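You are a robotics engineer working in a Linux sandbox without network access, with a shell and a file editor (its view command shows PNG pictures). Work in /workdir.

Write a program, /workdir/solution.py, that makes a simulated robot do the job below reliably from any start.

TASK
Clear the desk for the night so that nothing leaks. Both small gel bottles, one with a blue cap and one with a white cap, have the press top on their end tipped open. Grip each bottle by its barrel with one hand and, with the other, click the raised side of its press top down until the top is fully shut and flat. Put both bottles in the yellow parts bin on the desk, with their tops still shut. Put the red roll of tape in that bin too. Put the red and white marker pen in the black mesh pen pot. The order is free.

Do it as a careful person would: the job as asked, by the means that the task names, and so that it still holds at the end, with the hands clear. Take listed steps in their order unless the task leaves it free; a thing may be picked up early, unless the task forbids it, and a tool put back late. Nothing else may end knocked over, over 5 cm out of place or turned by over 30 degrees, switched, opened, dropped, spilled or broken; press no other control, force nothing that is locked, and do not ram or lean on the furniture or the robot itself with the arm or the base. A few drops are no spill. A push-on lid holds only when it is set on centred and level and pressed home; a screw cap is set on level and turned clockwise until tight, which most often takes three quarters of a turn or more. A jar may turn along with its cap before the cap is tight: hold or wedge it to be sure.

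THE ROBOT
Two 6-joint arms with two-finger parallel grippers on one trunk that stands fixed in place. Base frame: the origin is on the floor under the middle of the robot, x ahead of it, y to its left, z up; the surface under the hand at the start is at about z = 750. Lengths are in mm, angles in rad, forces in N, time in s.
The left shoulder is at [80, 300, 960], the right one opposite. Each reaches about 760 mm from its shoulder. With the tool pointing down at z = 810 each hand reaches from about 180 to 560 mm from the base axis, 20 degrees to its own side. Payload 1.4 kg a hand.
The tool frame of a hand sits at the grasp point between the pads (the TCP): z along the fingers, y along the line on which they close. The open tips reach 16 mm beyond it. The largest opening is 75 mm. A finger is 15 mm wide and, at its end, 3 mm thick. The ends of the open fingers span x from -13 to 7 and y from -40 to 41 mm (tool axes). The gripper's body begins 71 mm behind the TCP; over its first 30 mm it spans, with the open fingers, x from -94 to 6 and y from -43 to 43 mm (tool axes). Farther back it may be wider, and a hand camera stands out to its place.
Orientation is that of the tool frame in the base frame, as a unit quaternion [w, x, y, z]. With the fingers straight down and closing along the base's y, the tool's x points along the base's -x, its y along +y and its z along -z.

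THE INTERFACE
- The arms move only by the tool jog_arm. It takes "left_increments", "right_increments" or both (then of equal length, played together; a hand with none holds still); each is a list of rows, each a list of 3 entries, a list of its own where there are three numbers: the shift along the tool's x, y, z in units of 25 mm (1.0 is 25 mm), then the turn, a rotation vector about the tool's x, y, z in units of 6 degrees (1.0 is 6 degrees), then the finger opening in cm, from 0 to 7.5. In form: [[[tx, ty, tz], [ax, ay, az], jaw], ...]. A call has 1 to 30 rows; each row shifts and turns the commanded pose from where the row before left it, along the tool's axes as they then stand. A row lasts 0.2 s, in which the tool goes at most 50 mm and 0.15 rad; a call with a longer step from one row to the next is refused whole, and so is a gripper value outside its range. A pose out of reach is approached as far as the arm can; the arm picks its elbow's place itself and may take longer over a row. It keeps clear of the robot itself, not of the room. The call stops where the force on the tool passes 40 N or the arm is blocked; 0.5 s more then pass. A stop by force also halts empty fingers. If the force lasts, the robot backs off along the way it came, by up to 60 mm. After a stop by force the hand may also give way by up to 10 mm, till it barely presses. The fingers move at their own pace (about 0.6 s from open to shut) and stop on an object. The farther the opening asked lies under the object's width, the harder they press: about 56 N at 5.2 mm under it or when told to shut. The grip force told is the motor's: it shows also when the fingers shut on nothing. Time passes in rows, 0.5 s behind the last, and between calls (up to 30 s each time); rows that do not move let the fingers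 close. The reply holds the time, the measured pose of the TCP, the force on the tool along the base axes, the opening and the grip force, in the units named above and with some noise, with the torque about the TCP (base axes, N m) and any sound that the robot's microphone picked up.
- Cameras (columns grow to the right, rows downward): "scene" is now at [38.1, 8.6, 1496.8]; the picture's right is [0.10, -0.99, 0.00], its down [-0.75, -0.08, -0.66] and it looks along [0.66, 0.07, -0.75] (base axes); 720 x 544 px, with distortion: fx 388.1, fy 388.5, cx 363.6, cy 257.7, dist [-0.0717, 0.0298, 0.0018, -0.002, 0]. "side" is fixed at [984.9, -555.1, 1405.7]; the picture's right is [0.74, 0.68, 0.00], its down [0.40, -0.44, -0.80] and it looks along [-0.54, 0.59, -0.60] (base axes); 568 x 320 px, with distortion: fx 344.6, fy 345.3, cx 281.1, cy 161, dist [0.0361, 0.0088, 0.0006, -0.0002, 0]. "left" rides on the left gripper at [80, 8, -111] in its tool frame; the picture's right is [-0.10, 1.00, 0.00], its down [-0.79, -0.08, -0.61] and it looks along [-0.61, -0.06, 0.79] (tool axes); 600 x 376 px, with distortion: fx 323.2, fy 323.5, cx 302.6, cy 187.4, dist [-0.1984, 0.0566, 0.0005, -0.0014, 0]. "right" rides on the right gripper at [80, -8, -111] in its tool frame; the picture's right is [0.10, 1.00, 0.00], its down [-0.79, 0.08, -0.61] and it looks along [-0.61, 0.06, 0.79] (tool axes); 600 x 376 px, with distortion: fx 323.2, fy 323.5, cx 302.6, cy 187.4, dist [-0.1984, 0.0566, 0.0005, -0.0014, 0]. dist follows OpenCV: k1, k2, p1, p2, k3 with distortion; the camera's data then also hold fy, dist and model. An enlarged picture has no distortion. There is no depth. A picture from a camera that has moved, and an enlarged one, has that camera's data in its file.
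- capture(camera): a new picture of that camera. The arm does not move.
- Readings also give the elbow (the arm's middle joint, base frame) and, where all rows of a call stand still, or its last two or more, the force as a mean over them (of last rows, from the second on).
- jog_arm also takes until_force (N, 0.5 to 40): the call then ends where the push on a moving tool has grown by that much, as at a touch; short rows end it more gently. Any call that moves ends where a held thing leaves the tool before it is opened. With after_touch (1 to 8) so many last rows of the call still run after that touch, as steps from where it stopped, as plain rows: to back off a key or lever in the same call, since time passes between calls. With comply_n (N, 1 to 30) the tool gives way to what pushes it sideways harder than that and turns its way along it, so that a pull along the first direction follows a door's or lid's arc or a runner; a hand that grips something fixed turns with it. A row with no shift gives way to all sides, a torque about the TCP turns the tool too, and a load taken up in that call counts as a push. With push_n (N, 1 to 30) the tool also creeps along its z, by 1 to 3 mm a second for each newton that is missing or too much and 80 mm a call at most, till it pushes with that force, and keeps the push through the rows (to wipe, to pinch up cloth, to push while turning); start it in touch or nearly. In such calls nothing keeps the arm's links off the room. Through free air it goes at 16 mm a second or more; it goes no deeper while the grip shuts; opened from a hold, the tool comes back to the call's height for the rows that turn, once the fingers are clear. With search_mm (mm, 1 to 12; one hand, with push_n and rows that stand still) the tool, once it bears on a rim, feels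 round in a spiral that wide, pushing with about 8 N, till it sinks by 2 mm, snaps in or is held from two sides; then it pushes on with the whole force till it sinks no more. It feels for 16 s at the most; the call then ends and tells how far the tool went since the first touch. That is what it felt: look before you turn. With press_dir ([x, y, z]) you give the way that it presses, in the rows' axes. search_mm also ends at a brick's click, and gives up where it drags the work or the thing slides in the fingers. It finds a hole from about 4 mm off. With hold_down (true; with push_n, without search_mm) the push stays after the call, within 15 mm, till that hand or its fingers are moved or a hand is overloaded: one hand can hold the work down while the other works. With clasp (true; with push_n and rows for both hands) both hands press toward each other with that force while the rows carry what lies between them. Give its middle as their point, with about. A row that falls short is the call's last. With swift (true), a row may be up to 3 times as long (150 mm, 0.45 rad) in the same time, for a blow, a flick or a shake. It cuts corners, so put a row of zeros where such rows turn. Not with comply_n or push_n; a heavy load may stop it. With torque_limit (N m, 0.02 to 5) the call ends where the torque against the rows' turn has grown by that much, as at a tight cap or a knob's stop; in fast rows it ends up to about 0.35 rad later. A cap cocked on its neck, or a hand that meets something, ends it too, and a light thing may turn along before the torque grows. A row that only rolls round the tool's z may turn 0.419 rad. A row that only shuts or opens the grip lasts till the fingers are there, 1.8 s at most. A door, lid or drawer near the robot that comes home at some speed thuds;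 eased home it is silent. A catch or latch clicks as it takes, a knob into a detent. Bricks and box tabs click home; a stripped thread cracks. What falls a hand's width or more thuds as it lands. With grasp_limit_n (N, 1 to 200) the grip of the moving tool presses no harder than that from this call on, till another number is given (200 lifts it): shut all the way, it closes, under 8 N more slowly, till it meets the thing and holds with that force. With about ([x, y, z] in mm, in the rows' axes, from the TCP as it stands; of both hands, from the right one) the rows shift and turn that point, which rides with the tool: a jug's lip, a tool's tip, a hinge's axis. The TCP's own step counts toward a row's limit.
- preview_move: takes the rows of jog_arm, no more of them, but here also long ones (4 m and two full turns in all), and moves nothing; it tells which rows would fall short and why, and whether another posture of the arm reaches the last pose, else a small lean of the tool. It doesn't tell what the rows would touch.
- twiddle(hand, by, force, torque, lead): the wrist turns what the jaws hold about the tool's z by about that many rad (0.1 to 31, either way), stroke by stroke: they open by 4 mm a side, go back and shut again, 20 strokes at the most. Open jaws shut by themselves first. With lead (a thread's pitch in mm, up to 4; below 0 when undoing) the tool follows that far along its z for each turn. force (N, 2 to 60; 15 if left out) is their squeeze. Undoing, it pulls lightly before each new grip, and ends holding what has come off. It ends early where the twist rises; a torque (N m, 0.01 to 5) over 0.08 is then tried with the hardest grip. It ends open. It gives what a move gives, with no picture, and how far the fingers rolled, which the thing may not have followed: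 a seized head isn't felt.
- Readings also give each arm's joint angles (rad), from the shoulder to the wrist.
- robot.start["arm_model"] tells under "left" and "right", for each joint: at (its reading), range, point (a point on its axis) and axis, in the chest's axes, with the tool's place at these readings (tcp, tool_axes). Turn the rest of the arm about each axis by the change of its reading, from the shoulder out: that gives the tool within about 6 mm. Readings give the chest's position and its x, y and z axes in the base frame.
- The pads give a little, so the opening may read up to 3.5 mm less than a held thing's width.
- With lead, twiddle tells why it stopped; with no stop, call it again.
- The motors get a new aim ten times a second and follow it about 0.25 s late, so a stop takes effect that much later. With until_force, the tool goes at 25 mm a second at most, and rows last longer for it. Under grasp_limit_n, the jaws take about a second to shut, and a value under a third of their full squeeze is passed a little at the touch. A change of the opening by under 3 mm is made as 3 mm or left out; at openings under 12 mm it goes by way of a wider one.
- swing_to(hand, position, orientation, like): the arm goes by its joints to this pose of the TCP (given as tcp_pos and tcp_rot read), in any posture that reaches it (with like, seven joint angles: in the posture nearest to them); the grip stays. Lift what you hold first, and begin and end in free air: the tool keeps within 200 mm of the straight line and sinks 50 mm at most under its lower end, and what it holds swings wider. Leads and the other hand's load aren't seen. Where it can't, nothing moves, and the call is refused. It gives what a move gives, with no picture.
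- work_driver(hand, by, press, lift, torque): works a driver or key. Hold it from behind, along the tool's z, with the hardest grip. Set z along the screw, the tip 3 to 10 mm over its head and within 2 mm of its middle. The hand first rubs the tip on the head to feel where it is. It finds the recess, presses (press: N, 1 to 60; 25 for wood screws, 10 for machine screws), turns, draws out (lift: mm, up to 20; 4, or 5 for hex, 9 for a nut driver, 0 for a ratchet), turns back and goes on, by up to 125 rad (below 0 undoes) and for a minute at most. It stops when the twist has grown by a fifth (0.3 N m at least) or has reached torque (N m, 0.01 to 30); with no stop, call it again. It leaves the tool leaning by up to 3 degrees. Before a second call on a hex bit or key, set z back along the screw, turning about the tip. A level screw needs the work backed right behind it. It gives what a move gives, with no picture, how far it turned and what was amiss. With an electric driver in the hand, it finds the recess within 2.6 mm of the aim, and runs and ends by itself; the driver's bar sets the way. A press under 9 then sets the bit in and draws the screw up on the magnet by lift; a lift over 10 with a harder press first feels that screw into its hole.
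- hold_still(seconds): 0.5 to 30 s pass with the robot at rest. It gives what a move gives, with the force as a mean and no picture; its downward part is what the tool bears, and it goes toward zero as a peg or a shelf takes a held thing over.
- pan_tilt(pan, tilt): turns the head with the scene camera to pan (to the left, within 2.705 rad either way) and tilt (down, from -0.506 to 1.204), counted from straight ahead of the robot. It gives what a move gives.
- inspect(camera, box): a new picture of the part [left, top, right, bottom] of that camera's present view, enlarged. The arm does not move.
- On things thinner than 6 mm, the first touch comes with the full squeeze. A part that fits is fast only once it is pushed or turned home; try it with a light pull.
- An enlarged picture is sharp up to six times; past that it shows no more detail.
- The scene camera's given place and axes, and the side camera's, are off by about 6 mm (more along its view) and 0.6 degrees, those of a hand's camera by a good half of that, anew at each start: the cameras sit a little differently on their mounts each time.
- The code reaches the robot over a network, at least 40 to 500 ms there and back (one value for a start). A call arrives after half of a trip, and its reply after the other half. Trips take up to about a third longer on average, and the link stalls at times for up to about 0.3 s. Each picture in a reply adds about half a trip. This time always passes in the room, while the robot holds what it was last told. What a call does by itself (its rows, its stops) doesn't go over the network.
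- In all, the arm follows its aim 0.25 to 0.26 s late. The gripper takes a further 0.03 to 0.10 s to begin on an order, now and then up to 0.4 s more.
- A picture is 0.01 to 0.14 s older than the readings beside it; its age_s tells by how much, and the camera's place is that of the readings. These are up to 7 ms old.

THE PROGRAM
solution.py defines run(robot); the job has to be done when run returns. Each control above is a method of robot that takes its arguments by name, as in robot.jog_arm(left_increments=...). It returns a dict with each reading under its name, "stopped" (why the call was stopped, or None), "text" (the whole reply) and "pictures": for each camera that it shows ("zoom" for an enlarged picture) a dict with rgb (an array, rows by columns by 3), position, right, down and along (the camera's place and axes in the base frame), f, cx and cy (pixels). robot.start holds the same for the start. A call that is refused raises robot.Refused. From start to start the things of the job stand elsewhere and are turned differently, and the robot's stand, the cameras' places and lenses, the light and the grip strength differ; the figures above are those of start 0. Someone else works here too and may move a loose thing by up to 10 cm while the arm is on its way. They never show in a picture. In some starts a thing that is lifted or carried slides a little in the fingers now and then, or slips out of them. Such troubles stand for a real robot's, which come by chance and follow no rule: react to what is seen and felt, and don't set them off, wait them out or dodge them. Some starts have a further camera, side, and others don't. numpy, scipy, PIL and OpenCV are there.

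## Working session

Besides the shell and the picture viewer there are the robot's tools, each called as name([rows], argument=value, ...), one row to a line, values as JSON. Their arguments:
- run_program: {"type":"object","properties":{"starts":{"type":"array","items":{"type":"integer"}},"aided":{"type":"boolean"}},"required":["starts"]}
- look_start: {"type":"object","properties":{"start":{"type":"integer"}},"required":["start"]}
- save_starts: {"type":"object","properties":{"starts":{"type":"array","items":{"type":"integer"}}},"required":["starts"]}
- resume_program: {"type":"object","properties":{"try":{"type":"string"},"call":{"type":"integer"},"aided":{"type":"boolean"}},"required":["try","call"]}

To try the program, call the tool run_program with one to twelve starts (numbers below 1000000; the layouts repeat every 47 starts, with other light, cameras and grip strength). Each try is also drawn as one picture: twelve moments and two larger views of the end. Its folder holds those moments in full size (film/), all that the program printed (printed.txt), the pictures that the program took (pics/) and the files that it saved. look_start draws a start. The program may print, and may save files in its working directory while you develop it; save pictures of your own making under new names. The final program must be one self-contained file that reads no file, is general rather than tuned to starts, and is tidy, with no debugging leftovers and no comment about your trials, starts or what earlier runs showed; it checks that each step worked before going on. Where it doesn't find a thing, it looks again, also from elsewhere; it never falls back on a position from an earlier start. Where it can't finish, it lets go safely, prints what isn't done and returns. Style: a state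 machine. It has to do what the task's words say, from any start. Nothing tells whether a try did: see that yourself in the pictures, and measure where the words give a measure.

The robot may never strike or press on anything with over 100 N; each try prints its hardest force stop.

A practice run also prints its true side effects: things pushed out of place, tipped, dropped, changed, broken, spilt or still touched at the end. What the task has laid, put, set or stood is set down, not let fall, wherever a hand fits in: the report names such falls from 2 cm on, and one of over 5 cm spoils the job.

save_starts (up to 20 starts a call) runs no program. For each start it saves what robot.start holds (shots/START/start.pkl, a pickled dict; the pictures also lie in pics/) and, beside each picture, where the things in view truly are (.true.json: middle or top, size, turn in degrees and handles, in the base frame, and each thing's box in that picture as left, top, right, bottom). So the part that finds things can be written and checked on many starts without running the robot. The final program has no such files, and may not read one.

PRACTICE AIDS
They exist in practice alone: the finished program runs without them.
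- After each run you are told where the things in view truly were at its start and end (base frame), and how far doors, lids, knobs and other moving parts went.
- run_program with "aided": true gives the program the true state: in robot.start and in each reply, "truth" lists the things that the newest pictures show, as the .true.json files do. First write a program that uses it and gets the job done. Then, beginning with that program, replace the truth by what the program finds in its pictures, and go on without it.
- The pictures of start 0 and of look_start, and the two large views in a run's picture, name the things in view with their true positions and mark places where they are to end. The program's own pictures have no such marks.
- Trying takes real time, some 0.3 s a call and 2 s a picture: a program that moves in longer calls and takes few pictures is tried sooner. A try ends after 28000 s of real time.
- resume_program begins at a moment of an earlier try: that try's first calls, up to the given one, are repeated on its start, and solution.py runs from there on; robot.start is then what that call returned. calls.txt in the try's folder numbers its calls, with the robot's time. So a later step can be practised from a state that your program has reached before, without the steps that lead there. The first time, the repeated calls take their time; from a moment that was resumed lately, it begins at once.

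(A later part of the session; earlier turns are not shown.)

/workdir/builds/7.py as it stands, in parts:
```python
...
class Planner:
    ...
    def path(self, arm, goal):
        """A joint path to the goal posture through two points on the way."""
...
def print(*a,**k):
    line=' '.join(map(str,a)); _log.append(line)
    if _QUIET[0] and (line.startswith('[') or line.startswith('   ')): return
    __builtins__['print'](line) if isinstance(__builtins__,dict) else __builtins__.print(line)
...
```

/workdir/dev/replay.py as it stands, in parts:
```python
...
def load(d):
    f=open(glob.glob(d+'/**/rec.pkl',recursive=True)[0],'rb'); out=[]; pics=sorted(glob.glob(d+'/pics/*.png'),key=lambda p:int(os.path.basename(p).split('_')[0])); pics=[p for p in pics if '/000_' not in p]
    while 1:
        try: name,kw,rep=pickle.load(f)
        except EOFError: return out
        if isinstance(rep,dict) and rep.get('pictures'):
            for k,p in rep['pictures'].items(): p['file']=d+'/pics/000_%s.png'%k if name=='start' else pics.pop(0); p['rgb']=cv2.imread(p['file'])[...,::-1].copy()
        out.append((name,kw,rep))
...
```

View /workdir/runs/028_start13/film.png

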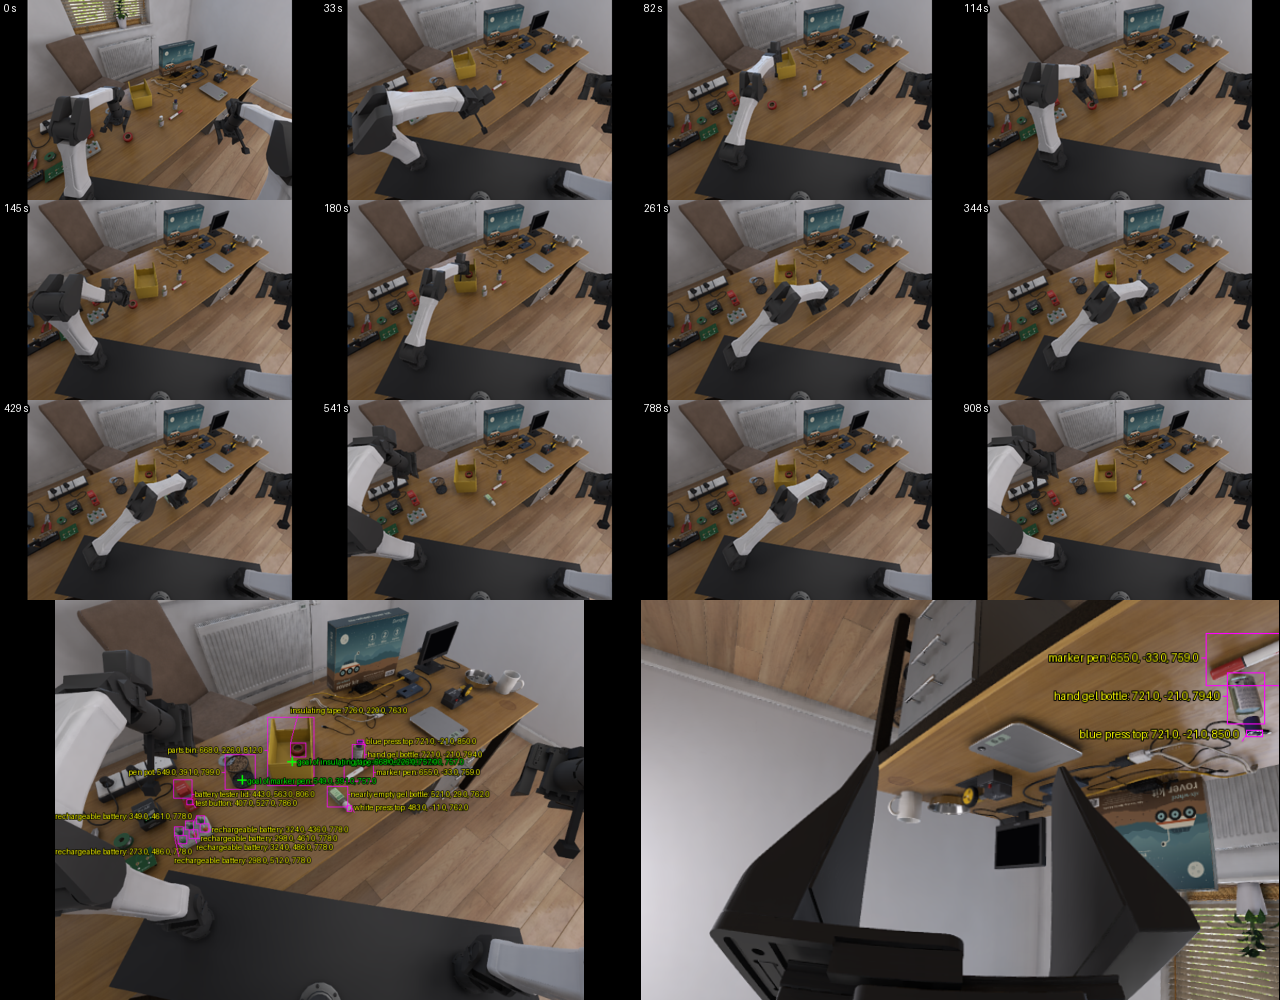

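```bash
cd /workdir; cat dev/p1.py dev/hook.py dev/replay.py dev/r4.py; python3 dev/p1.py 028_start13 92 140 | cut -c1-220
```

```text
import sys,pickle,numpy as np
np.set_printoptions(precision=1,suppress=True,linewidth=220)
def load(d):
    f=open(d+'/rec.pkl','rb'); out=[]
    while 1:
        try: out.append(pickle.load(f))
        except EOFError: return out
R=load(sys.argv[1]); a,b=int(sys.argv[2]),int(sys.argv[3])
for i in range(a,b):
    n,kw,rep=R[i]
    if isinstance(rep,str): print(i,n,rep); continue
    t=rep.get('truth') or {}
    if not isinstance(t,dict): t={x['name']:x for x in t}
    s=''
    for k in sys.argv[4:]:
        for name in t:
            if k in name: s+=' '+str({a:b for a,b in t[name].items() if a!='name'})
    side=kw.get('hand') or ('left' if 'left_increments' in kw else 'right')
    print(i,n,side,rep.get('clock'),rep.get(side+'_tcp_pos'),rep.get(side+'_force'),rep.get(side+'_grip_width'),rep.get('stopped'),'HEARD' if 'heard' in rep.get('text','') else '',s)


# ======== dev hook (never part of the final program)
import pickle as _pk, time as _tm, traceback as _tb
_TRUE={'blue bottle':'hand gel bottle','white bottle':'nearly empty gel bottle','tape':'insulating tape','marker':'marker pen','pot':'pen pot','bin':'parts bin'}
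np.set_printoptions(precision=1,suppress=True,linewidth=220)
def _pack(rep):
    rep=dict(rep)
    if rep.get('pictures'): rep['pictures']={k:{**p,'rgb':None} for k,p in rep['pictures'].items()}
    return rep
class _Rec:
    def __init__(s,robot):
        s._r=robot; s.start=robot.start; s.Refused=robot.Refused; s.truth={}; s.clock=0; s.n=0; s.pics=0
        s.f=None if type(robot).__name__=='Replay' else open('rec.pkl','wb'); s.note('start',{},robot.start)
    def note(s,name,kw,rep):
        if isinstance(rep,dict):
            t=rep.get('truth') or {}
            s.truth.update(t if isinstance(t,dict) else {x['name']:x for x in t}); s.clock=rep.get('clock',s.clock); s.pics+=bool(rep.get('pictures'))
            if 'heard' in rep.get('text',''): print('      [%d] %s'%(s.n,rep['text'][rep['text'].index('heard'):][:40].split('\n')[0]))
            if rep.get('stopped'): print('      [%d] stopped: %s'%(s.n,rep['stopped']))
            rep=_pack(rep) if s.f else rep
        if s.f: _pk.dump((name,kw,rep),s.f); s.f.flush()
    def __getattr__(s,name):
        f=getattr(s._r,name)
        def call(**kw):
            s.n+=1
            try: rep=f(**kw)
            except s.Refused as e: print('      [%d] refused %s: %s'%(s.n,name,str(e)[:100])); s.note(name,kw,str(e)); raise
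            s.note(name,kw,rep); return rep
        return call
def _errs(job):
    out=[]; tr=job.robot.truth
    for k,t in job.world.things.items():
        x=tr.get(_TRUE[k])
        if t.pose is None: out.append(k[:2]+':?')
        elif x and not t.held:
            d=t.pose[:3,3]-x['centre']; e='%s:%.0f,%.0f'%(k[:2],d[0],d[1])
            if t.tip: e+=',lying'
            if abs(d[2])>3: e+=',z%.0f'%d[2]
            if t.kind in('bottle','marker','bin') and not t.inside: e+='/%.0f'%np.degrees(wrap(yaw_of(t.pose)-np.radians(x['yaw'])))
            if t.kind=='bottle' and not t.shut: e+='(%.2f)'%t.certainty()
            out.append(e)
    return ' '.join(out)
def _wrap(name):
    f=getattr(Job,name)
    def g(self):
        n0,t0=self.robot.n,_tm.process_time()
        try: return f(self)
        finally:
            p=self.plan; s=''
            if name=='choose':
                if p: s='%s %s %s cost %.0f at %s'%(type(p).__name__,p.arm.side+' '+p.hold.name,p.thing.name,p.cost,p.thing.pose[:2,3])+(' -> %s %s'%(type(p.spot).__name__,p.rest[:3,3]) if isinstance(p,Move) else ' -> %s'%p.track[-1][:2,3] if isinstance(p,Slide) else '')
            else: s=_errs(self)+(' w%.1f'%p.arm.width if p else '')
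            print('[%d-%d t%.0f cpu%.0f] %s %s'%(n0,self.robot.n,self.robot.clock,_tm.process_time()-t0,name,s),flush=True)
    g.__name__=name; setattr(Job,name,g)
for _n in 'survey calibrate settle search read_labels choose review approach grip transport set_down slide press let_go recover finish confirm'.split():
    if hasattr(Job,_n): _wrap(_n)
_run=run
_log=[]
def print(*a,**k):
    line=' '.join(map(str,a)); _log.append(line)
    if _QUIET[0] and (line.startswith('[') or line.startswith('   ')): return
    __builtins__['print'](line) if isinstance(__builtins__,dict) else __builtins__.print(line)
_QUIET=[False]
def run(robot):
    rec=_Rec(robot); _QUIET[0]=bool(rec.f)
    try: _run(rec)
    except Exception: print(_tb.format_exc()); raise
    finally:
        print('calls',rec.n,'pictures',rec.pics,'clock',rec.clock)
        if rec.f: open('log.txt','w').write('\n'.join(_log)+'\n')
# replay a recorded try offline: python3 dev/replay.py runs/NNN_startS [own]  (own: use the try's own source)
import sys,pickle,glob,os,numpy as np,cv2
def load(d):
    f=open(glob.glob(d+'/**/rec.pkl',recursive=True)[0],'rb'); out=[]; pics=sorted(glob.glob(d+'/pics/*.png'),key=lambda p:int(os.path.basename(p).split('_')[0])); pics=[p for p in pics if '/000_' not in p]
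    while 1:
        try: name,kw,rep=pickle.load(f)
        except EOFError: return out
        if isinstance(rep,dict) and rep.get('pictures'):
            for k,p in rep['pictures'].items(): p['file']=d+'/pics/000_%s.png'%k if name=='start' else pics.pop(0); p['rgb']=cv2.imread(p['file'])[...,::-1].copy()
        out.append((name,kw,rep))
class End(BaseException): pass
class Replay:
    replay=1
    class Refused(Exception): pass
    def __init__(s,d,upto=10**9): s.log=load(d); s.start=s.log[0][2]; s.i=0; s.upto=upto
    def __getattr__(s,name):
        def call(**kw):
            s.i+=1
            if s.i>=len(s.log) or s.i>s.upto: raise End('end at %d'%s.i)
            n,k,rep=s.log[s.i]
            if n!=name: raise End('diverged at %d: %s, was %s'%(s.i,name,n))
            if isinstance(rep,str): raise s.Refused(rep)
            return rep
        return call
def replay(d,upto=10**9,src=None,pre=None):
    """returns (namespace, job)"""
    ns={}
    if src: exec(compile(open(src).read(),src,'exec'),ns)
    else:
        for f in sorted(glob.glob('/workdir/src/*.py'))+['/workdir/dev/hook.py']: exec(compile(open(f).read(),f,'exec'),ns)
    init=ns['Job'].__init__
    def keep(self,r): init(self,r); ns['job']=self
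    ns['Job'].__init__=keep
    if pre: pre(ns)
    try: ns['run'](Replay(d,upto))
    except End as e: print(e)
    return ns,ns['job']
if __name__=='__main__': replay(sys.argv[1],src=sys.argv[2] if len(sys.argv)>2 else None)
# draw observe() results for calls in a range
import sys; sys.path.insert(0,'/workdir/dev')
from replay import *
d,src,a,b=sys.argv[1],sys.argv[2],int(sys.argv[3]),int(sys.argv[4]); ims=[]
def pre(ns):
    exec('def draw'+open('/workdir/dev/lib.py').read().split('def draw')[1],ns)
    W=ns['World']; o=W.observe
    def ob(self,view,*x,**k):
        r=o(self,view,*x,**k); j=ns['job']
        if a<=j.robot.n<=b:
            print('  obs',j.robot.n,view.camera,' '.join('%s q%.2f b%.2f s%.2f%s'%(t.name[:2],f.quality,f.blended,f.share,'' if t in r[1] else ' X') for t,f in r[0].items() if f.share>.1),'|',ns['_errs'](j))
            im=ns['draw'](view,self,[(t.parts_at(f.pose),f.pose) for t,f in r[0].items() if t not in r[1] and f.share>.25]); cv2.putText(im,str(j.robot.n),(5,20),0,.7,(0,255,0),2); ims.append(im)
        return r
    W.observe=ob
    pr=ns['print']; ns['print']=lambda *x,**k: pr(*x) if a-3<=ns['job'].robot.n<=b+3 else None
ns,job=replay(d,b+1,src,pre)
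ns['save']('/workdir/view/m.png',ims,min(3,len(ims)),float(sys.argv[5]) if len(sys.argv)>5 else .8)Traceback (most recent call last):
  File "/workdir/dev/p1.py", line 8, in <module>
    R=load(sys.argv[1]); a,b=int(sys.argv[2]),int(sys.argv[3])
  File "/workdir/dev/p1.py", line 4, in load
    f=open(d+'/rec.pkl','rb'); out=[]
FileNotFoundError: [Errno 2] No such file or directory: '028_start13/rec.pkl'
```

```bash
cd /workdir; python3 dev/p1.py runs/028_start13 92 140 | cut -c1-160; export OMP_NUM_THREADS=1; python3 dev/r4.py runs/028_start13 builds/7.py 0 50 0.7 | cut -c1-260
```

```text
92 swing_to left 153.4 [446.5, 298.6, 811.8] [0.1, -0.3, -5.3] 14.7 None  
93 jog_arm left 157.9 [704.9, 244.3, 906.6] [-11.0, 1.4, -1.4] 14.3 None  
94 swing_to left 158.7 [704.7, 243.7, 908.5] [-9.3, 2.6, -1.2] 14.3 None  
95 capture right None None None None None  
96 inspect right None None None None None  
97 swing_to left 160.3 [704.3, 244.0, 907.2] [8.7, -0.7, -0.3] 14.3 None  
98 swing_to left 161.1 [704.2, 243.5, 906.2] [7.6, -0.8, -0.3] 14.3 None  
99 swing_to left 161.9 [704.9, 245.0, 911.5] [4.3, -1.6, -2.0] 14.3 None  
100 swing_to left 162.7 [705.9, 244.6, 909.2] [-1.7, 0.1, -0.1] 14.3 None  
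101 swing_to left 163.6 [701.1, 244.7, 871.0] [7.3, 0.0, 0.2] 14.3 None  
102 swing_to left 164.5 [705.7, 244.5, 854.1] [-1.3, -0.5, 2.0] 14.3 None  
103 swing_to left 165.3 [716.4, 241.8, 852.5] [-6.0, -0.1, 5.8] 14.3 None  
104 swing_to left 166.2 [732.0, 242.2, 849.6] [2.3, -1.3, 8.7] 14.3 None  
105 swing_to left 167.0 [732.6, 241.7, 848.1] [-1.1, -0.2, 11.2] 14.3 None  
106 swing_to left 167.8 [733.7, 241.9, 846.9] [-1.2, 0.6, 11.0] 14.3 None  
107 swing_to left 168.6 [734.0, 241.5, 845.6] [-5.2, 0.4, 10.8] 14.1 None  
108 swing_to left 169.4 [736.1, 240.8, 848.4] [-5.8, -0.2, 7.0] 14.1 None  
109 swing_to left 170.2 [739.3, 240.9, 847.2] [-11.3, 0.6, 7.3] 14.1 None  
110 swing_to left 171.0 [739.1, 241.0, 846.8] [-7.0, -0.4, 8.0] 14.1 None  
111 swing_to left 171.8 [739.9, 241.0, 846.6] [4.0, -1.1, 7.0] 14.1 None  
112 swing_to left 172.6 [739.5, 240.5, 845.1] [-10.4, 0.1, 9.4] 14.1 None  
113 swing_to left 173.4 [740.3, 240.6, 844.9] [1.2, 0.6, 8.9] 14.1 None  
114 swing_to left 174.2 [740.2, 240.6, 843.9] [-7.7, 0.0, 10.8] 14.1 None  
115 swing_to left 175.1 [740.6, 240.4, 843.1] [0.6, -0.6, 10.8] 14.1 None  
116 swing_to left 175.9 [721.2, 241.7, 793.4] [-1.3, 0.0, 11.4] 15.4 None  
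117 swing_to left 176.8 [714.7, 243.2, 794.9] [4.1, -1.1, -0.7] 14.7 None  
118 jog_arm left 178.3 [716.1, 242.1, 796.2] [2.0, 0.5, 0.2] 34.5 None  
119 jog_arm left 179.3 [716.1, 242.2, 796.2] [2.9, -0.1, -0.7] 34.5 None  
120 swing_to left 180.2 [713.7, 243.4, 803.7] [6.1, -1.2, -4.3] 34.5 None  
121 swing_to left 180.9 [716.0, 240.5, 820.7] [10.1, -2.5, -3.2] 34.5 None  
122 swing_to left 181.8 [711.8, 240.6, 850.0] [2.0, 0.0, -2.2] 34.5 None  
123 swing_to left 182.7 [708.4, 243.6, 879.9] [-8.2, 1.6, -2.2] 34.5 None  
124 swing_to left 183.6 [706.4, 244.2, 920.1] [-4.1, 0.2, -2.2] 34.5 None  
125 capture right None None None None None  
126 jog_arm left 187.7 [387.9, 400.3, 1065.5] [4.8, 2.3, 5.4] 34.5 None  
127 swing_to left 188.5 [392.5, 403.3, 1055.2] [-2.4, -1.5, -2.9] 34.5 None  
128 inspect right None None None None None  
129 inspect right None None None None None  
130 inspect right None None None None None  
131 inspect right None None None None None  
132 jog_arm left 199.2 [536.9, 55.8, 871.6] [-12.2, 9.1, -1.5] 47.5 None  
133 swing_to left 200.0 [538.9, 54.1, 888.3] [9.3, -7.0, 1.4] 47.5 None  
134 capture right None None None None None  
135 inspect right None None None None None  
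136 inspect right None None None None None  
137 inspect right None None None None None  
138 inspect right None None None None None  
139 jog_arm left 205.9 [383.4, 403.4, 1066.0] [4.2, 0.3, 3.0] 47.5 None  
  obs 9 left wh q0.00 b1.00 s0.22 X ta q0.78 b0.00 s1.00 po q0.94 b0.00 s0.13 X | bl:12,-10/-101(0.00) wh:11,-8/-128(0.00) ta:15,-7 ma:13,-9/-2 po:16,-9 bi:20,-10/-1
  obs 9 right wh q0.92 b0.00 s0.55 bi q0.18 b0.18 s0.15 X | bl:14,-11/-101(0.00) wh:12,-8/-28(0.17) ta:16,-7 ma:14,-10/-2 po:17,-9 bi:21,-10/-1
[0-9 t9 cpu10] survey bl:14,-11/-101(0.00) wh:12,-8/-28(0.17) ta:16,-7 ma:14,-10/-2 po:17,-9 bi:21,-10/-1
  obs 12 left bl q0.78 b0.07 s1.00 wh q0.00 b0.19 s0.56 X ta q1.00 b0.00 s1.00 X ma q0.00 b0.22 s0.52 X | bl:11,-8/39(0.01) wh:11,-5/-28(0.17) ta:16,-2 ma:12,-6/-2 po:19,-5 bi:22,-7/-1
  obs 15 left bl q0.75 b0.18 s1.00 wh q0.27 b0.57 s1.00 X ta q0.95 b0.00 s1.00 X ma q0.00 b0.00 s1.00 X po q0.41 b0.40 s0.69 bi q0.47 b0.15 s0.86 X | bl:16,-7/39(0.18) wh:13,-3/-28(0.17) ta:17,3 ma:15,-5/-2 po:21,3 bi:29,-1/-1
  obs 20 right bl q0.87 b0.00 s1.00 wh q0.51 b0.14 s1.00 ma q0.59 b0.03 s1.00 bi q0.78 b0.05 s0.80 | bl:9,-10/29(0.29) wh:10,-4/-18(0.29) ta:16,3 ma:11,-10/-4 po:20,2 bi:28,-5/-2
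  obs 23 right bl q0.97 b0.00 s1.00 wh q0.72 b0.23 s0.87 ma q0.79 b0.00 s1.00 bi q0.70 b0.00 s0.50 | bl:9,-7/19(0.38) wh:9,-2/2(0.24) ta:15,4 ma:9,-6/-3 po:19,3 bi:26,-3/-2
[9-25 t58 cpu3] calibrate bl:9,-7/19(0.38) wh:9,-2/2(0.24) ta:15,4 ma:9,-6/-3 po:19,3 bi:26,-3/-2
  obs 26 scene bl q1.00 b0.00 s1.00 wh q0.86 b0.00 s1.00 ta q0.95 b0.00 s1.00 ma q0.81 b0.00 s1.00 po q0.83 b0.05 s1.00 bi q0.79 b0.01 s1.00 | bl:8,-7/19(0.41) wh:9,-2/2(0.30) ta:15,4 ma:9,-6/-2 po:19,2 bi:24,-4/-2
[25-26 t58 cpu1] review bl:8,-7/19(0.41) wh:9,-2/2(0.30) ta:15,4 ma:9,-6/-2 po:19,2 bi:24,-4/-2
[26-26 t58 cpu14] choose Slide left rim bin cost 46 at [824.5 275. ] -> [635.6 226. ]
  obs 29 left bi q0.00 b0.42 s0.11 X | bl:8,-7/19(0.41) wh:9,-2/2(0.30) ta:15,4 ma:9,-6/-2 po:19,2 bi:24,-4/-2
  obs 30 scene wh q0.75 b0.06 s1.00 ma q0.83 b0.00 s0.38 po q0.74 b0.11 s0.16 X bi q0.79 b0.00 s0.57 | bl:8,-6/19(0.41) wh:8,-2/2(0.39) ta:15,3 ma:9,-5/-2 po:18,2 bi:23,-4/-2
[26-30 t77 cpu1] approach bl:8,-6/19(0.41) wh:8,-2/2(0.39) ta:15,3 ma:9,-5/-2 po:18,2 bi:23,-4/-2 w44.0
[30-40 t87 cpu0] grip bl:8,-6/19(0.41) wh:8,-2/2(0.39) ta:15,3 ma:9,-5/-2 po:18,2 bi:16,12/2 w2.9
[40-49 t99 cpu0] slide bl:8,-6/19(0.41) wh:8,-2/2(0.39) ta:15,3 ma:9,-5/-2 po:18,2 bi:22,7/2 w29.7
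[49-52 t103 cpu0] review bl:8,-6/19(0.41) wh:8,-2/2(0.39) ta:15,3 ma:9,-5/-2 po:18,2 bi:22,7/2 w29.7
calls 52 pictures 10 clock 102.6
end at 52
```

View /workdir/view/m.png

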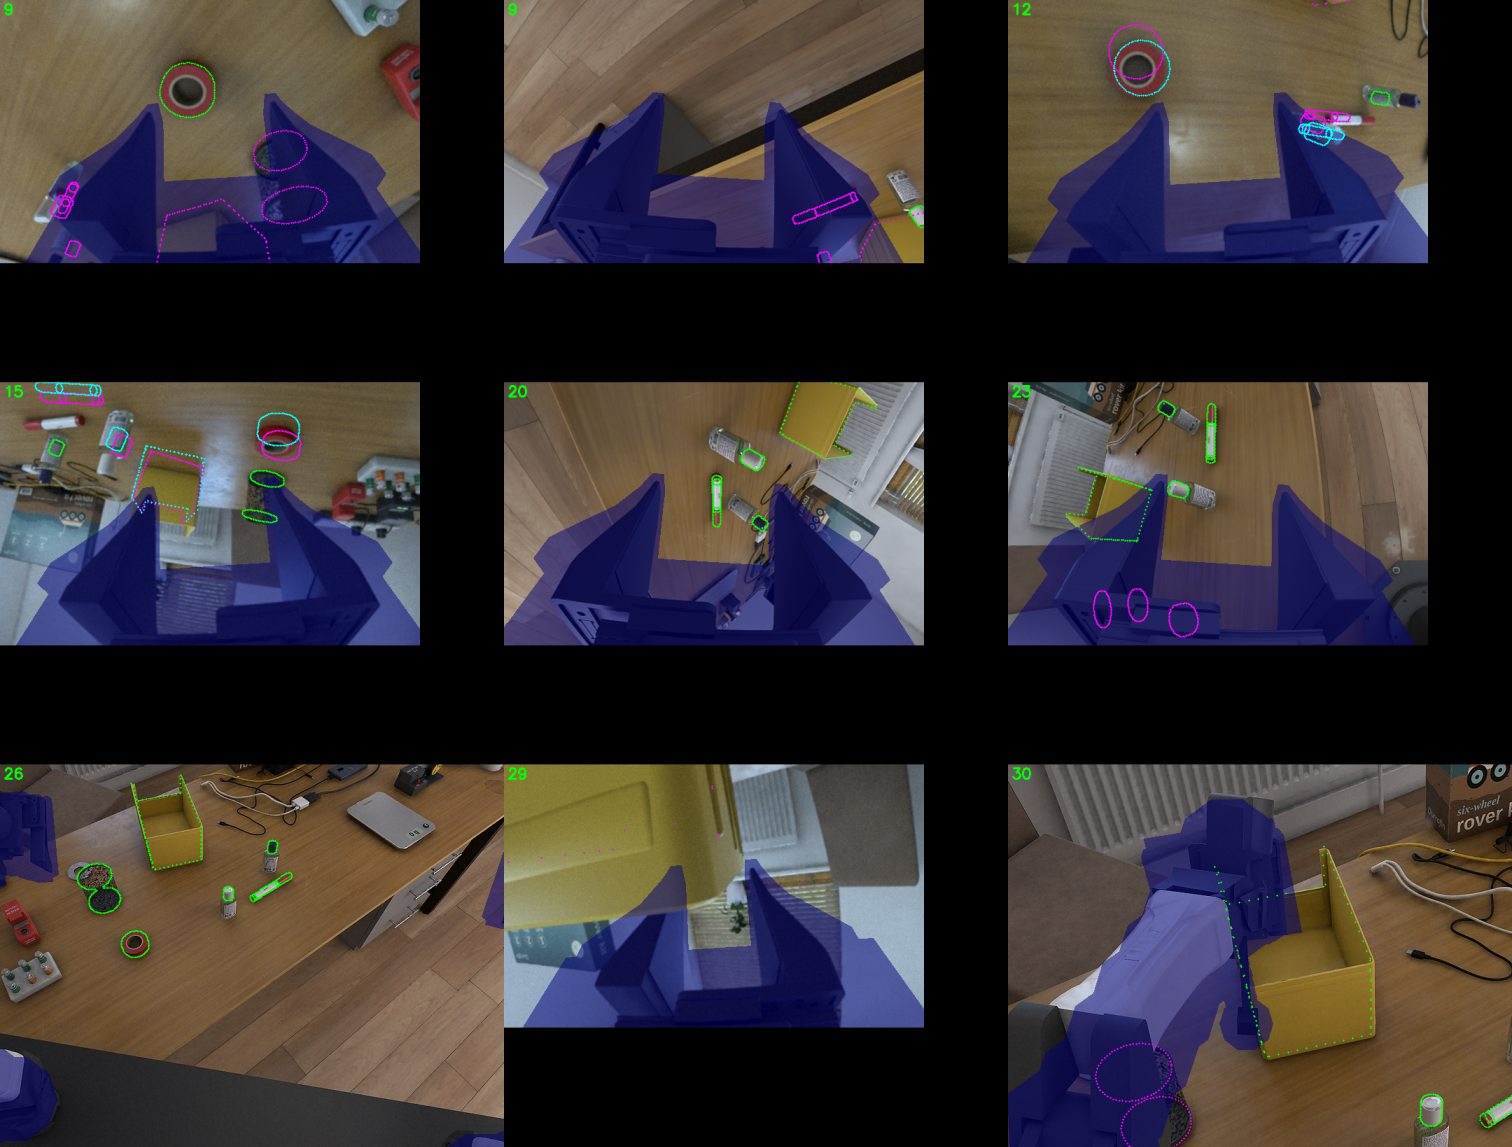

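```bash
cd /workdir; cat src/d_vision.py; sed -n '/^def draw/,$p' dev/lib.py
```

```text
# ------------------------------------------------------------------- vision

def ramp(x, zero, one):
    return np.clip((x - zero) / (one - zero), 0, 1)


class View:
    """A picture with its lens, the camera pose as read, and soft colour maps."""

    def __init__(self, picture, camera, joints=None):
        self.camera, self.joints, self.rgb = camera, joints, picture["rgb"]
        axes = np.stack([picture["right"], picture["down"], picture["along"]], 1)
        self.read = frame(picture["position"], Rotation.from_matrix(axes).as_matrix())
        self.pose = self.read
        self.focal = np.array([picture["f"], picture.get("fy", picture["f"])])
        self.centre = np.array([picture["cx"], picture["cy"]])
        self.distortion = picture.get("dist")
        self.size = np.array(self.rgb.shape[1::-1])
        self.open = np.ones(self.rgb.shape[:2], np.float32)
        smooth = cv2.GaussianBlur(self.rgb.astype(np.float32) / 255, (0, 0), 0.8)
        red, green, blue = self.channels = cv2.split(smooth + 0.004)
        hsv = cv2.cvtColor(smooth, cv2.COLOR_RGB2HSV)
        hue, sat, val = (hsv[..., 0] + 60) % 360 - 60, hsv[..., 1], hsv[..., 2]
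        wood = ramp(hue, 10, 17) * ramp(hue, 50, 42) * ramp(sat, 0.14, 0.24) * ramp(val, 0.08, 0.13)
        wood_red, wood_green, wood_blue = (np.average(channel, weights=wood + 1e-6) for channel in self.channels)
        greener, bluer = np.log(green / red * wood_red / wood_green), np.log(blue / green * wood_green / wood_blue)
        self.colours = {
            "wood": wood,
            "red": ramp(hue, 20, 10) * ramp(hue, -40, -25) * ramp(sat, 0.25, 0.42) * ramp(val, 0.08, 0.14),
            "yellow": ramp(sat * hue / 60, 0.34, 0.46) * ramp(hue, 33, 38) * ramp(hue, 70, 60) * ramp(val, 0.1, 0.16),
            "blue": ramp(blue / green, 0.92, 1.2) * ramp(red / blue, 1.7, 1.3),
            "white": ramp(sat, 0.36, 0.2) * ramp(val, 0.22, 0.32),
            "dark": ramp(sat, 0.45, 0.25) * ramp(val, 0.36, 0.26),
            "mesh": ramp(val * sat / (wood_red - wood_blue + 1e-3), 0.72, 0.22) * ramp(val, 0.42, 0.3),
            "front label": ramp(greener - 0.45 * bluer, 0.14, 0.26),
            "back label": ramp(bluer - greener, 0.03, 0.17) * ramp(greener, -0.05, 0.05),
        }

    def depth(self, points):
        return (points - self.pose[:3, 3]) @ self.pose[:3, 2]

    def project(self, points):
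        d = (points - self.pose[:3, 3]) @ self.pose[:3, :3]
        z = np.maximum(d[..., 2], 1.0)
        x, y = d[..., 0] / z, d[..., 1] / z
        if self.distortion is not None:
            k1, k2, p1, p2, k3 = self.distortion
            r2 = np.minimum(x * x + y * y, 2.0)
            k = 1 + r2 * (k1 + r2 * (k2 + r2 * k3))
            x, y = x * k + 2 * p1 * x * y + p2 * (r2 + 2 * x * x), y * k + p1 * (r2 + 2 * y * y) + 2 * p2 * x * y
        return np.stack([x, y], -1) * self.focal + self.centre

    def sample(self, image, pixels, order=1):
        if order == 0:
            column, row = np.moveaxis(np.clip(pixels + 0.5, 0, self.size - 1).astype(int), -1, 0)
            return image[row, column]
        return map_coordinates(image, [pixels[..., 1], pixels[..., 0]], order=1, mode="nearest")

    def scale(self, point):
        """Pixels to the millimetre at a point."""
        return self.focal[0] / max(self.depth(point), 50.0)

    def shows(self, pixels):
        """Which pixels lie in the picture and are not covered by the robot."""
        inside = ((pixels > 2) & (pixels < self.size - 3)).all(-1)
        return inside & (self.sample(self.open, pixels, 0) > 0.5)

    def cover(self, points):
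        """Mark the outline of a convex body as covered."""
        points = points[self.depth(points) > 15]
        if len(points) > 2:
            pixels = np.clip(self.project(points), -4000, 4000).astype(np.int32)
            cv2.fillConvexPoly(self.open, cv2.convexHull(pixels), 0.0)

    def without(self, bodies):
        """A copy of the view in which these convex bodies are covered too."""
        view = copy.copy(self)
        view.open = self.open.copy()
        for points in bodies:
            view.cover(points)
        return view


def discs(*rings, count=32):
    return np.array([ball[:3] for radius, z in rings for ball in ring_of_balls(radius, z, 0, count)])


def rod(*rings):
    return discs(*rings)[:, [2, 0, 1]]


def block(xs, ys, zs):
    return np.array([[x, y, z] for x in xs for y in ys for z in zs], float)


def corners_of(kind):
    return np.vstack([block((x - half_x, x + half_x), (y - half_y, y + half_y), (low, high))
                      for x, y, half_x, half_y, _, low, high, _ in PRISMS[kind]])


def bin_wall(bottom, top):
    return np.vstack([block(*bottom, [-62.5]), block(*top)])


def label(side, half_angle, low, high):
    """Points of a label on the oval barrel, and their outward normals."""
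    _, angle, z = block([0], np.radians(np.linspace(-half_angle, half_angle, 13)), np.linspace(low, high, 8)).T
    points = np.c_[19 * np.sin(angle), 12.5 * side * np.cos(angle), z]
    return points, unit(points / [19 ** 2, 12.5 ** 2, np.inf])


def finger(sign, jaw, profile, grow=0.0):
    return np.vstack([block((6.5 + grow, edge - grow), sign * np.array([jaw / 2 - grow, jaw / 2 + thick + grow]), [z + grow])
                      for z, edge, thick in profile])


CAP = discs((CAP_RADIUS, 32), (CAP_RADIUS, CAP_TOP))
OUTLINES = {
    "blue bottle": [(CAP, "blue")],
    "white bottle": [(CAP, "white")],
    "tape": [(discs((31, -9.5), (31, 9.5)), "red")],
    "marker": [(rod((9, 20), (9, 62), (7, 67.5)), "red"), (rod((8.5, -59), (8.5, 17)), "white"),
               (rod((8.5, -67.5), (8.5, -59)), "red")],
    "pot": [(discs((40, -49), (40, -43)), "mesh"), (discs((40, 45), (40, 49)), "mesh")],
    "bin": [(bin_wall(((66 * s, 69 * s), (-114, 114)), ((70 * s, 73 * s), (-117, 117), [62.5])), "yellow") for s in (1, -1)]
    + [(bin_wall(((-69, 69), (111, 114)), ((-73, 73), (114, 117), [62.5])), "yellow"),
       (bin_wall(((-69, 69), (-111, -114)), ((-71, 71), (-112, -115), [3])), "yellow"),
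       (block((-69, 69), (-114, 114), (-62.5, -58)), "yellow")],
}
MOUTHS = {"bin": block((-68, 68), (-110, 110), (0, 62.5)), "pot": discs((38, 20), (52, 90))}
LABELS = {"front label": label(-1, 46, -32, 15), "back label": label(1, 54, -35, 18)}
FINGER_ENDS = ((14.5, -4, 1.7), (0, -16.4, 4.7), (-24, -32.4, 11))


def outline(view, parts, pose, most=90):
    """Points of the parts' outlines in their own frame, outward directions in the picture, and colours."""
    hulls = []
    for points, colour in parts:
        pixels = view.project(carry(pose, points)).astype(np.float32)
        order = cv2.convexHull(pixels, returnPoints=False)[:, 0]
        order = np.r_[order, order[0]]
        edges = np.diff(pixels[order], axis=0)
        hulls.append((points[order], pixels[order], unit(edges[:, ::-1] * [1, -1]), np.linalg.norm(edges, axis=1) + 1e-9))
    spacing = max(sum(hull[3].sum() for hull in hulls) / (most * len(parts) ** 0.5), 2.0)
    found = []
    for i, (points, pixels, normals, lengths) in enumerate(hulls):
        ends = np.r_[0, np.cumsum(lengths)]
        way = np.arange(0, ends[-1], spacing)
        edge = np.minimum(np.searchsorted(ends, way, side="right") - 1, len(lengths) - 1)
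        spots = points[edge] + np.diff(points, axis=0)[edge] * ((way - ends[edge]) / lengths[edge])[:, None]
        beyond = view.project(carry(pose, spots)) + 2 * normals[edge]
        keep = np.ones(len(spots), bool)
        for j, other in enumerate(hulls):
            if j != i and parts[j][1] == parts[i][1]:
                keep &= ((beyond[:, None] - other[1][:-1]) * other[2]).sum(-1).max(1) > 0
        found.append((spots[keep], normals[edge][keep], np.full(keep.sum(), parts[i][1])))
    return [np.concatenate(column) for column in zip(*found)]


def nearest_edges(view, pixels, normals, colours, reach):
    """Along each normal: how far off the colour ends, how clearly, and how much of it is there."""
    half = 3
    offsets = np.arange(-reach - half, reach + half + 1)
    profile = np.zeros((len(pixels), len(offsets)))
    for colour in set(colours):
        i = colours == colour
        profile[i] = view.sample(view.colours[colour], pixels[i, None] + normals[i, None] * offsets[:, None])
    windows = np.lib.stride_tricks.sliding_window_view(profile, 2 * half + 1, axis=1)
    contrast = windows @ np.r_[np.ones(half), 0, -np.ones(half)] / half
    best = np.argmax(contrast * (1 - 0.3 * np.abs(offsets[half:-half]) / reach), 1)
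    around = (best - reach)[:, None] + np.arange(-2.5, 3)
    spots = pixels[:, None] + normals[:, None] * around[..., None]
    change = sum(np.diff(view.sample(channel, spots), axis=1) ** 2 for channel in view.channels) ** 2 * [0.5, 1, 1, 1, 0.5]
    offset = best - reach + change @ np.arange(-2, 3) / (change.sum(1) + 1e-12)
    return offset, contrast[np.arange(len(best)), best], profile.mean(1)


class Fit:
    """A model's outline fitted to a picture.

    twist is the measured change from the expected pose and noise its covariance. share tells how
    much of the outline is in sight, quality how much of that lies on an edge of the right colour,
    and blended how much of it is lost against a background of the same colour.
    """

    def __init__(self, view, parts, expected, start, leeway, in_sight, slack=5.0):
        self.pose, self.quality, self.share, self.blended = start, 0.0, 0.0, 0.0
        scale = view.scale(start[:3, 3])
        stiffness = np.linalg.inv(leeway)
        twist = twist_between(expected, start)
        for reach in np.maximum(np.array([1, 0.6, 0.35, 0.2]) * slack * scale, 2.5):
            spots, normals, colours = outline(view, parts, self.pose)
            points = carry(self.pose, spots)
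            pixels = view.project(points)
            offset, contrast, amount = nearest_edges(view, pixels, normals, colours, int(reach + 0.5))
            seen = in_sight(points, pixels)
            edges = pixels + normals * offset[:, None]
            trust = np.where(seen & (contrast > 0.25) & view.shows(edges), np.minimum(contrast, 0.7) / 0.7, 0)
            self.share = seen.mean()
            self.blended = (seen & (contrast <= 0.25) & (amount > 0.6)).sum() / max(seen.sum(), 1)
            if np.count_nonzero(trust) < 8:
                return
            for _ in range(3):
                points = carry(self.pose, spots)
                pixels = view.project(points)
                error = ((edges - pixels) * normals).sum(1)
                slope = ((view.project(points[:, None] + 0.1 * np.eye(3)) - pixels[:, None]) * normals[:, None]).sum(-1) / 0.1
                slope = np.c_[slope, np.cross(points - self.pose[:3, 3], slope)]
                weight = trust / (1 + (error / max(reach / 3, 0.6 * scale)) ** 2) * 25 / len(spots) / max(0.7, 0.3 * scale) ** 2
                information, pull = (slope.T * weight) @ slope, (slope.T * weight) @ (error + slope @ twist)
                twist = np.linalg.solve(information + stiffness, pull)
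                self.pose = nudged(expected, twist)
        self.quality = ((trust > 0) & (np.abs(error) < max(1.3, 1.3 * scale))).sum() / seen.sum()
        vague = np.diag(np.repeat([1 / 200 ** 2, 1 / 2 ** 2], 3))
        self.noise = np.linalg.inv(information + vague)
        self.twist = self.noise @ (pull + vague @ twist)

    @property
    def matches(self):
        return self.share > 0.25 and self.quality > max(0.3, min(0.5, 0.75 - self.blended))

    @property
    def telling(self):
        """Whether the picture could have confirmed the model."""
        return self.share > 0.55 and (self.matches or self.quality + self.blended < 0.65)


def sweep(view, parts_at, postures, centre, radius, step):
    """Slide a model, in each of its postures, over the desk; returns (score, pose), best first."""
    tiles = int(np.ceil(2 * radius / (140.0 if view.camera == "scene" else 70.0)))
    tile = 2 * radius / tiles
    cells = np.linspace(-tile / 2, tile / 2, int(tile / step) + 2)
    shifts = block(cells, cells, [0])
    middles = (np.arange(tiles) - (tiles - 1) / 2) * tile
    found = []
    for middle in block(centre[0] + middles, centre[1] + middles, [0]):
        best = (0.0, None)
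        for pose in shifted(np.array(postures), middle):
            parts = parts_at(pose)
            keys = carry(pose, parts[0][0]).mean(0) + shifts
            pixels = view.project(keys)
            ahead = view.depth(keys) > 70
            if not (ahead & view.shows(pixels) & (view.sample(view.colours[parts[0][1]], pixels, 0) > 0.3)).any():
                continue
            spots, normals, colours = outline(view, parts, pose, 28)
            spots, across = carry(pose, spots), 0.8 * step * normals @ view.pose[:3, :2].T
            tried = shifts[ahead]
            for some in (slice(0, None, 5), slice(None)):
                points = spots[some] + tried[:, None]
                inner, outer = view.project(points - across[some]), view.project(points + across[some])
                seen = view.shows(inner) & view.shows(outer)
                contrast = np.zeros(seen.shape)
                for colour in set(colours[some]):
                    i, image = colours[some] == colour, view.colours[colour]
                    contrast[:, i] = view.sample(image, inner[:, i], 0) - view.sample(image, outer[:, i], 0)
                score = (contrast * seen).sum(1) / (0.8 * seen.sum(1) + 0.2 * seen.shape[1])
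                tried = tried[np.argsort(-score)[:80]]
            if score.max() > best[0]:
                best = (score.max(), shifted(pose, tried[0]))
        if best[1] is not None:
            found.append(best)
    return sorted(found, key=lambda item: -item[0])


def label_votes(view, poses, in_sight):
    """How well the two labels show where each pose of a bottle would put them."""
    votes = np.zeros(len(poses))
    for colour, (points, normals) in LABELS.items():
        points = carry(poses, points)
        facing = (normals @ np.swapaxes(poses[:, :3, :3], 1, 2) * unit(view.pose[:3, 3] - points)).sum(-1)
        pixels = view.project(points)
        seen = in_sight(points.reshape(-1, 3), pixels.reshape(-1, 2)).reshape(facing.shape)
        votes += (np.maximum(facing, 0) * seen * (2 * view.sample(view.colours[colour], pixels) - 1)).mean(1)
    return votes * ramp(view.scale(poses[0, :3, 3]), 0.3, 1.2)
def draw(view,w,extra=()):
    im=view.rgb.copy(); im[view.open<.5]=im[view.open<.5]//2+np.array([0,0,60],np.uint8)
    for t in w.standing():
        if view.depth(t.pose[:3,3])<40: continue
        sp,n,c=outline(view,t.parts_at(t.pose),t.pose)
        for u,v in view.project(carry(t.pose,sp)):
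            if abs(u)<3000 and abs(v)<3000: cv2.circle(im,(int(u+.5),int(v+.5)),1,(0,255,0) if t.seen else (255,0,255),-1)
    for parts,pose in extra:
        sp,n,c=outline(view,parts,pose)
        for u,v in view.project(carry(pose,sp)): cv2.circle(im,(int(u+.5),int(v+.5)),1,(0,255,255),-1)
    return im
def save(path,ims,cols=2,scale=1):
    h=max(i.shape[0] for i in ims); w=max(i.shape[1] for i in ims); rows=-(-len(ims)//cols)
    out=np.zeros((h*rows,w*cols,3),np.uint8)
    for k,i in enumerate(ims): out[k//cols*h:k//cols*h+i.shape[0],k%cols*w:k%cols*w+i.shape[1]]=i
    cv2.imwrite(path,cv2.resize(out[...,::-1],None,fx=scale,fy=scale,interpolation=cv2.INTER_AREA))
def scatter(sets,xr,yr,title='',size=(400,300)):
    im=np.full((size[1],size[0],3),255,np.uint8); P=lambda x,y:(int((x-xr[0])/(xr[1]-xr[0])*size[0]),int((yr[1]-y)/(yr[1]-yr[0])*size[1]))
    for x in np.linspace(*xr,9): cv2.line(im,P(x,yr[0]),P(x,yr[1]),(120,120,120) if x==0 else (225,225,225)); cv2.putText(im,'%g'%x,P(x,yr[0]+.01*(yr[1]-yr[0])),0,.33,(0,0,0))
    for y in np.linspace(*yr,9): cv2.line(im,P(xr[0],y),P(xr[1],y),(120,120,120) if y==0 else (225,225,225)); cv2.putText(im,'%g'%y,P(xr[0],y),0,.33,(0,0,0))
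    for k,(xs,ys) in enumerate(sets):
        for x,y in zip(xs,ys): cv2.circle(im,P(np.clip(x,*xr),np.clip(y,*yr)),2,[(220,0,0),(0,0,220),(0,150,0),(200,120,0),(150,0,150),(0,0,0)][k%6],-1)
    cv2.putText(im,title,(60,14),0,.45,(0,0,0)); return im
```

```bash
cd /workdir; cat dev/dry3.txt | tail -18; ls runs | tr '\n' ' '; for d in runs/*; do [ -f $d/rec.pkl ] && echo -n "$d:$(ls $d/pics | grep -c png) "; done; echo; sed -n '1,/^def draw/p' dev/lib.py; python3 - <<'EOF'
import sys; sys.path.insert(0,'/workdir/dev')
from replay import *
L=load('runs/028_start13')
n,kw,rep=L[12]; print(n,kw,rep.keys()); print(rep['truth'] if not isinstance(rep['truth'],list) else rep['truth'][:3])
EOF
```

```text
14 biR~23(116) taL>100 whR.59 whR!45 whL>11 blR.76 blR!32 blL>41 biR~36(1) maR>26  42s
15 biL~12(79) taL>42 whL!118 whL>34 blR.91 blR!39 blL>34 biL~35(0) maR.85 maL>34  38s
16 biR~45(107) taR>97 whL.50 whL!29 whR>19 blR!45 blR>41 biR~47(0) maL>61  49s
17 maL>116 biL~81(133) biR~111(165) taL>128 blR.149 blR!76 blR>28 whL.52 whR.102 whR!72 whL>47 DEAD DEAD DEAD ['put the bin back'] 95s
18 taR>92 whL!37 whR>36 blR.48 blR!25 blR>66 maR>25  28s
19 poL~28(82) biL~48(129) taL>67 whL.58 whR!24 whL>26 blR.83 blL!37 blL>59 biL~56(0) poL~23(0) maR.83 maL>31  157s
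20 biL~27(116) taL>60 whL!38 whL>34 blR.66 blR!26 blR>51 biL~42(1) maR.86 maL>34  58s
21 biR~34(105) taL.97 taL>46 whL.45 whR!24 whL>21 blR.56 blR!24 blL>28 biR~40(2) maL>33  74s
22 taL.135 taL>76 whL.61 whL!34 whL>45 blR.76 blL!33 blL>61 maL>39  49s
23 biL~111(121) taL>60 whL!33 whR>33 blR.80 blR!29 blL>64 biL~104(1) maR>33  40s
24 biR~53(119) taL.131 taR>79 whL.82 whL!35 whR>22 blR.70 blL!33 blR>39 biR~26(1) maR>30  70s
25 biL~24(128) taL>76 blL.33 blL.71 whL.75 whR!48 whL>20 blL!45 blL>46 biL~31(1) maL>35  52s
26 taL>89 whR.50 whR!28 whL>17 blR.70 blR!26 blL>27 maR>24  36s
27 taL>56 whL.76 whL!51 whL>34 blR.81 blR!54 blL>36 maR>25  41s
28 biL~38(109) taL>101 whL.77 whL!39 whL>16 blR.110 blR!66 blL>37 biL~47(1) maR>25  73s
29 taL>75 whR!47 whL>44 blR.73 blR!28 blL.130 blL>76 maL>32  37s
30 biL~37(155) taL>73 whL.115 whL!76 whL>15 blR.62 blL.103 blL!73 blL>58 biL~40(0) maL>33  69s
31 biL~10(53) taL>56 whL.45 whR!27 whL>21 blR.65 blR!27 blL>47 biL~21(1) maL>44  63s
004_start0 005_start5 006_start0 007_start22 008_start12 008_start3 008_start43 009_start1 010_start3 011_start3 012_start3 013_start3 014_start21 015_start21 016_start0 016_start3 017_start12 017_start3 017_start5 018_start1 018_start12 018_start2 019_start1 020_start1 021_start4 021_start6 021_start7 022_start6 022_start7 022_start8 023_start8 024_start8 025_start8 026_start8 027_start8 028_start10 028_start11 028_start13 028_start33 028_start41 028_start9 runs/018_start1:61 runs/018_start12:65 runs/018_start2:4 runs/021_start4:77 runs/021_start6:123 runs/021_start7:263 runs/022_start6:153 runs/022_start7:51 runs/022_start8:73 runs/023_start8:1 runs/024_start8:5 runs/025_start8:3 runs/026_start8:3 runs/028_start10:55 runs/028_start11:54 runs/028_start13:80 runs/028_start33:69 runs/028_start41:55 runs/028_start9:64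 
import sys,time,pickle,glob,os; sys.path.insert(0,'/workdir/dev')
for f in sorted(glob.glob('/workdir/src/*.py')): exec(compile(open(f).read(),f,'exec'))
np.set_printoptions(precision=1,suppress=True,linewidth=220); rad=np.radians
TRUE={'blue bottle':'hand gel bottle','white bottle':'nearly empty gel bottle','tape':'insulating tape','marker':'marker pen','pot':'pen pot','bin':'parts bin'}
def TH(t): return t if isinstance(t,dict) else {x['name']:x for x in t}
def draw(view,w,extra=()):
capture {'camera': 'left'} dict_keys(['stopped', 'text', 'taken', 'truth', 'pictures'])
[{'name': 'hand gel bottle', 'centre': [721.0, -21.0, 794.0], 'size': [38.0, 25.0, 89.0], 'yaw': 101.0, 'tilt': 0, 'foot_top_z': [750.0, 839.0]}, {'name': 'blue press top', 'centre': [721.0, -21.0, 850.0], 'handles': [[729.0, -20.0, 849.0]], 'moves': 'turns', 'axis': [-0.2, 0.98, 0.0], 'pivot': [721.0, -21.0, 849.0], 'now': 20.0, 'shut_open': [0.0, 20.0]}, {'name': 'parts bin', 'centre': [800.0, 279.0, 812.0], 'size': [150.0, 235.0, 125.0], 'yaw': 116.0, 'tilt': 0, 'foot_top_z': [750.0, 875.0], 'handles': [[903.0, 329.0, 815.0]]}]
```

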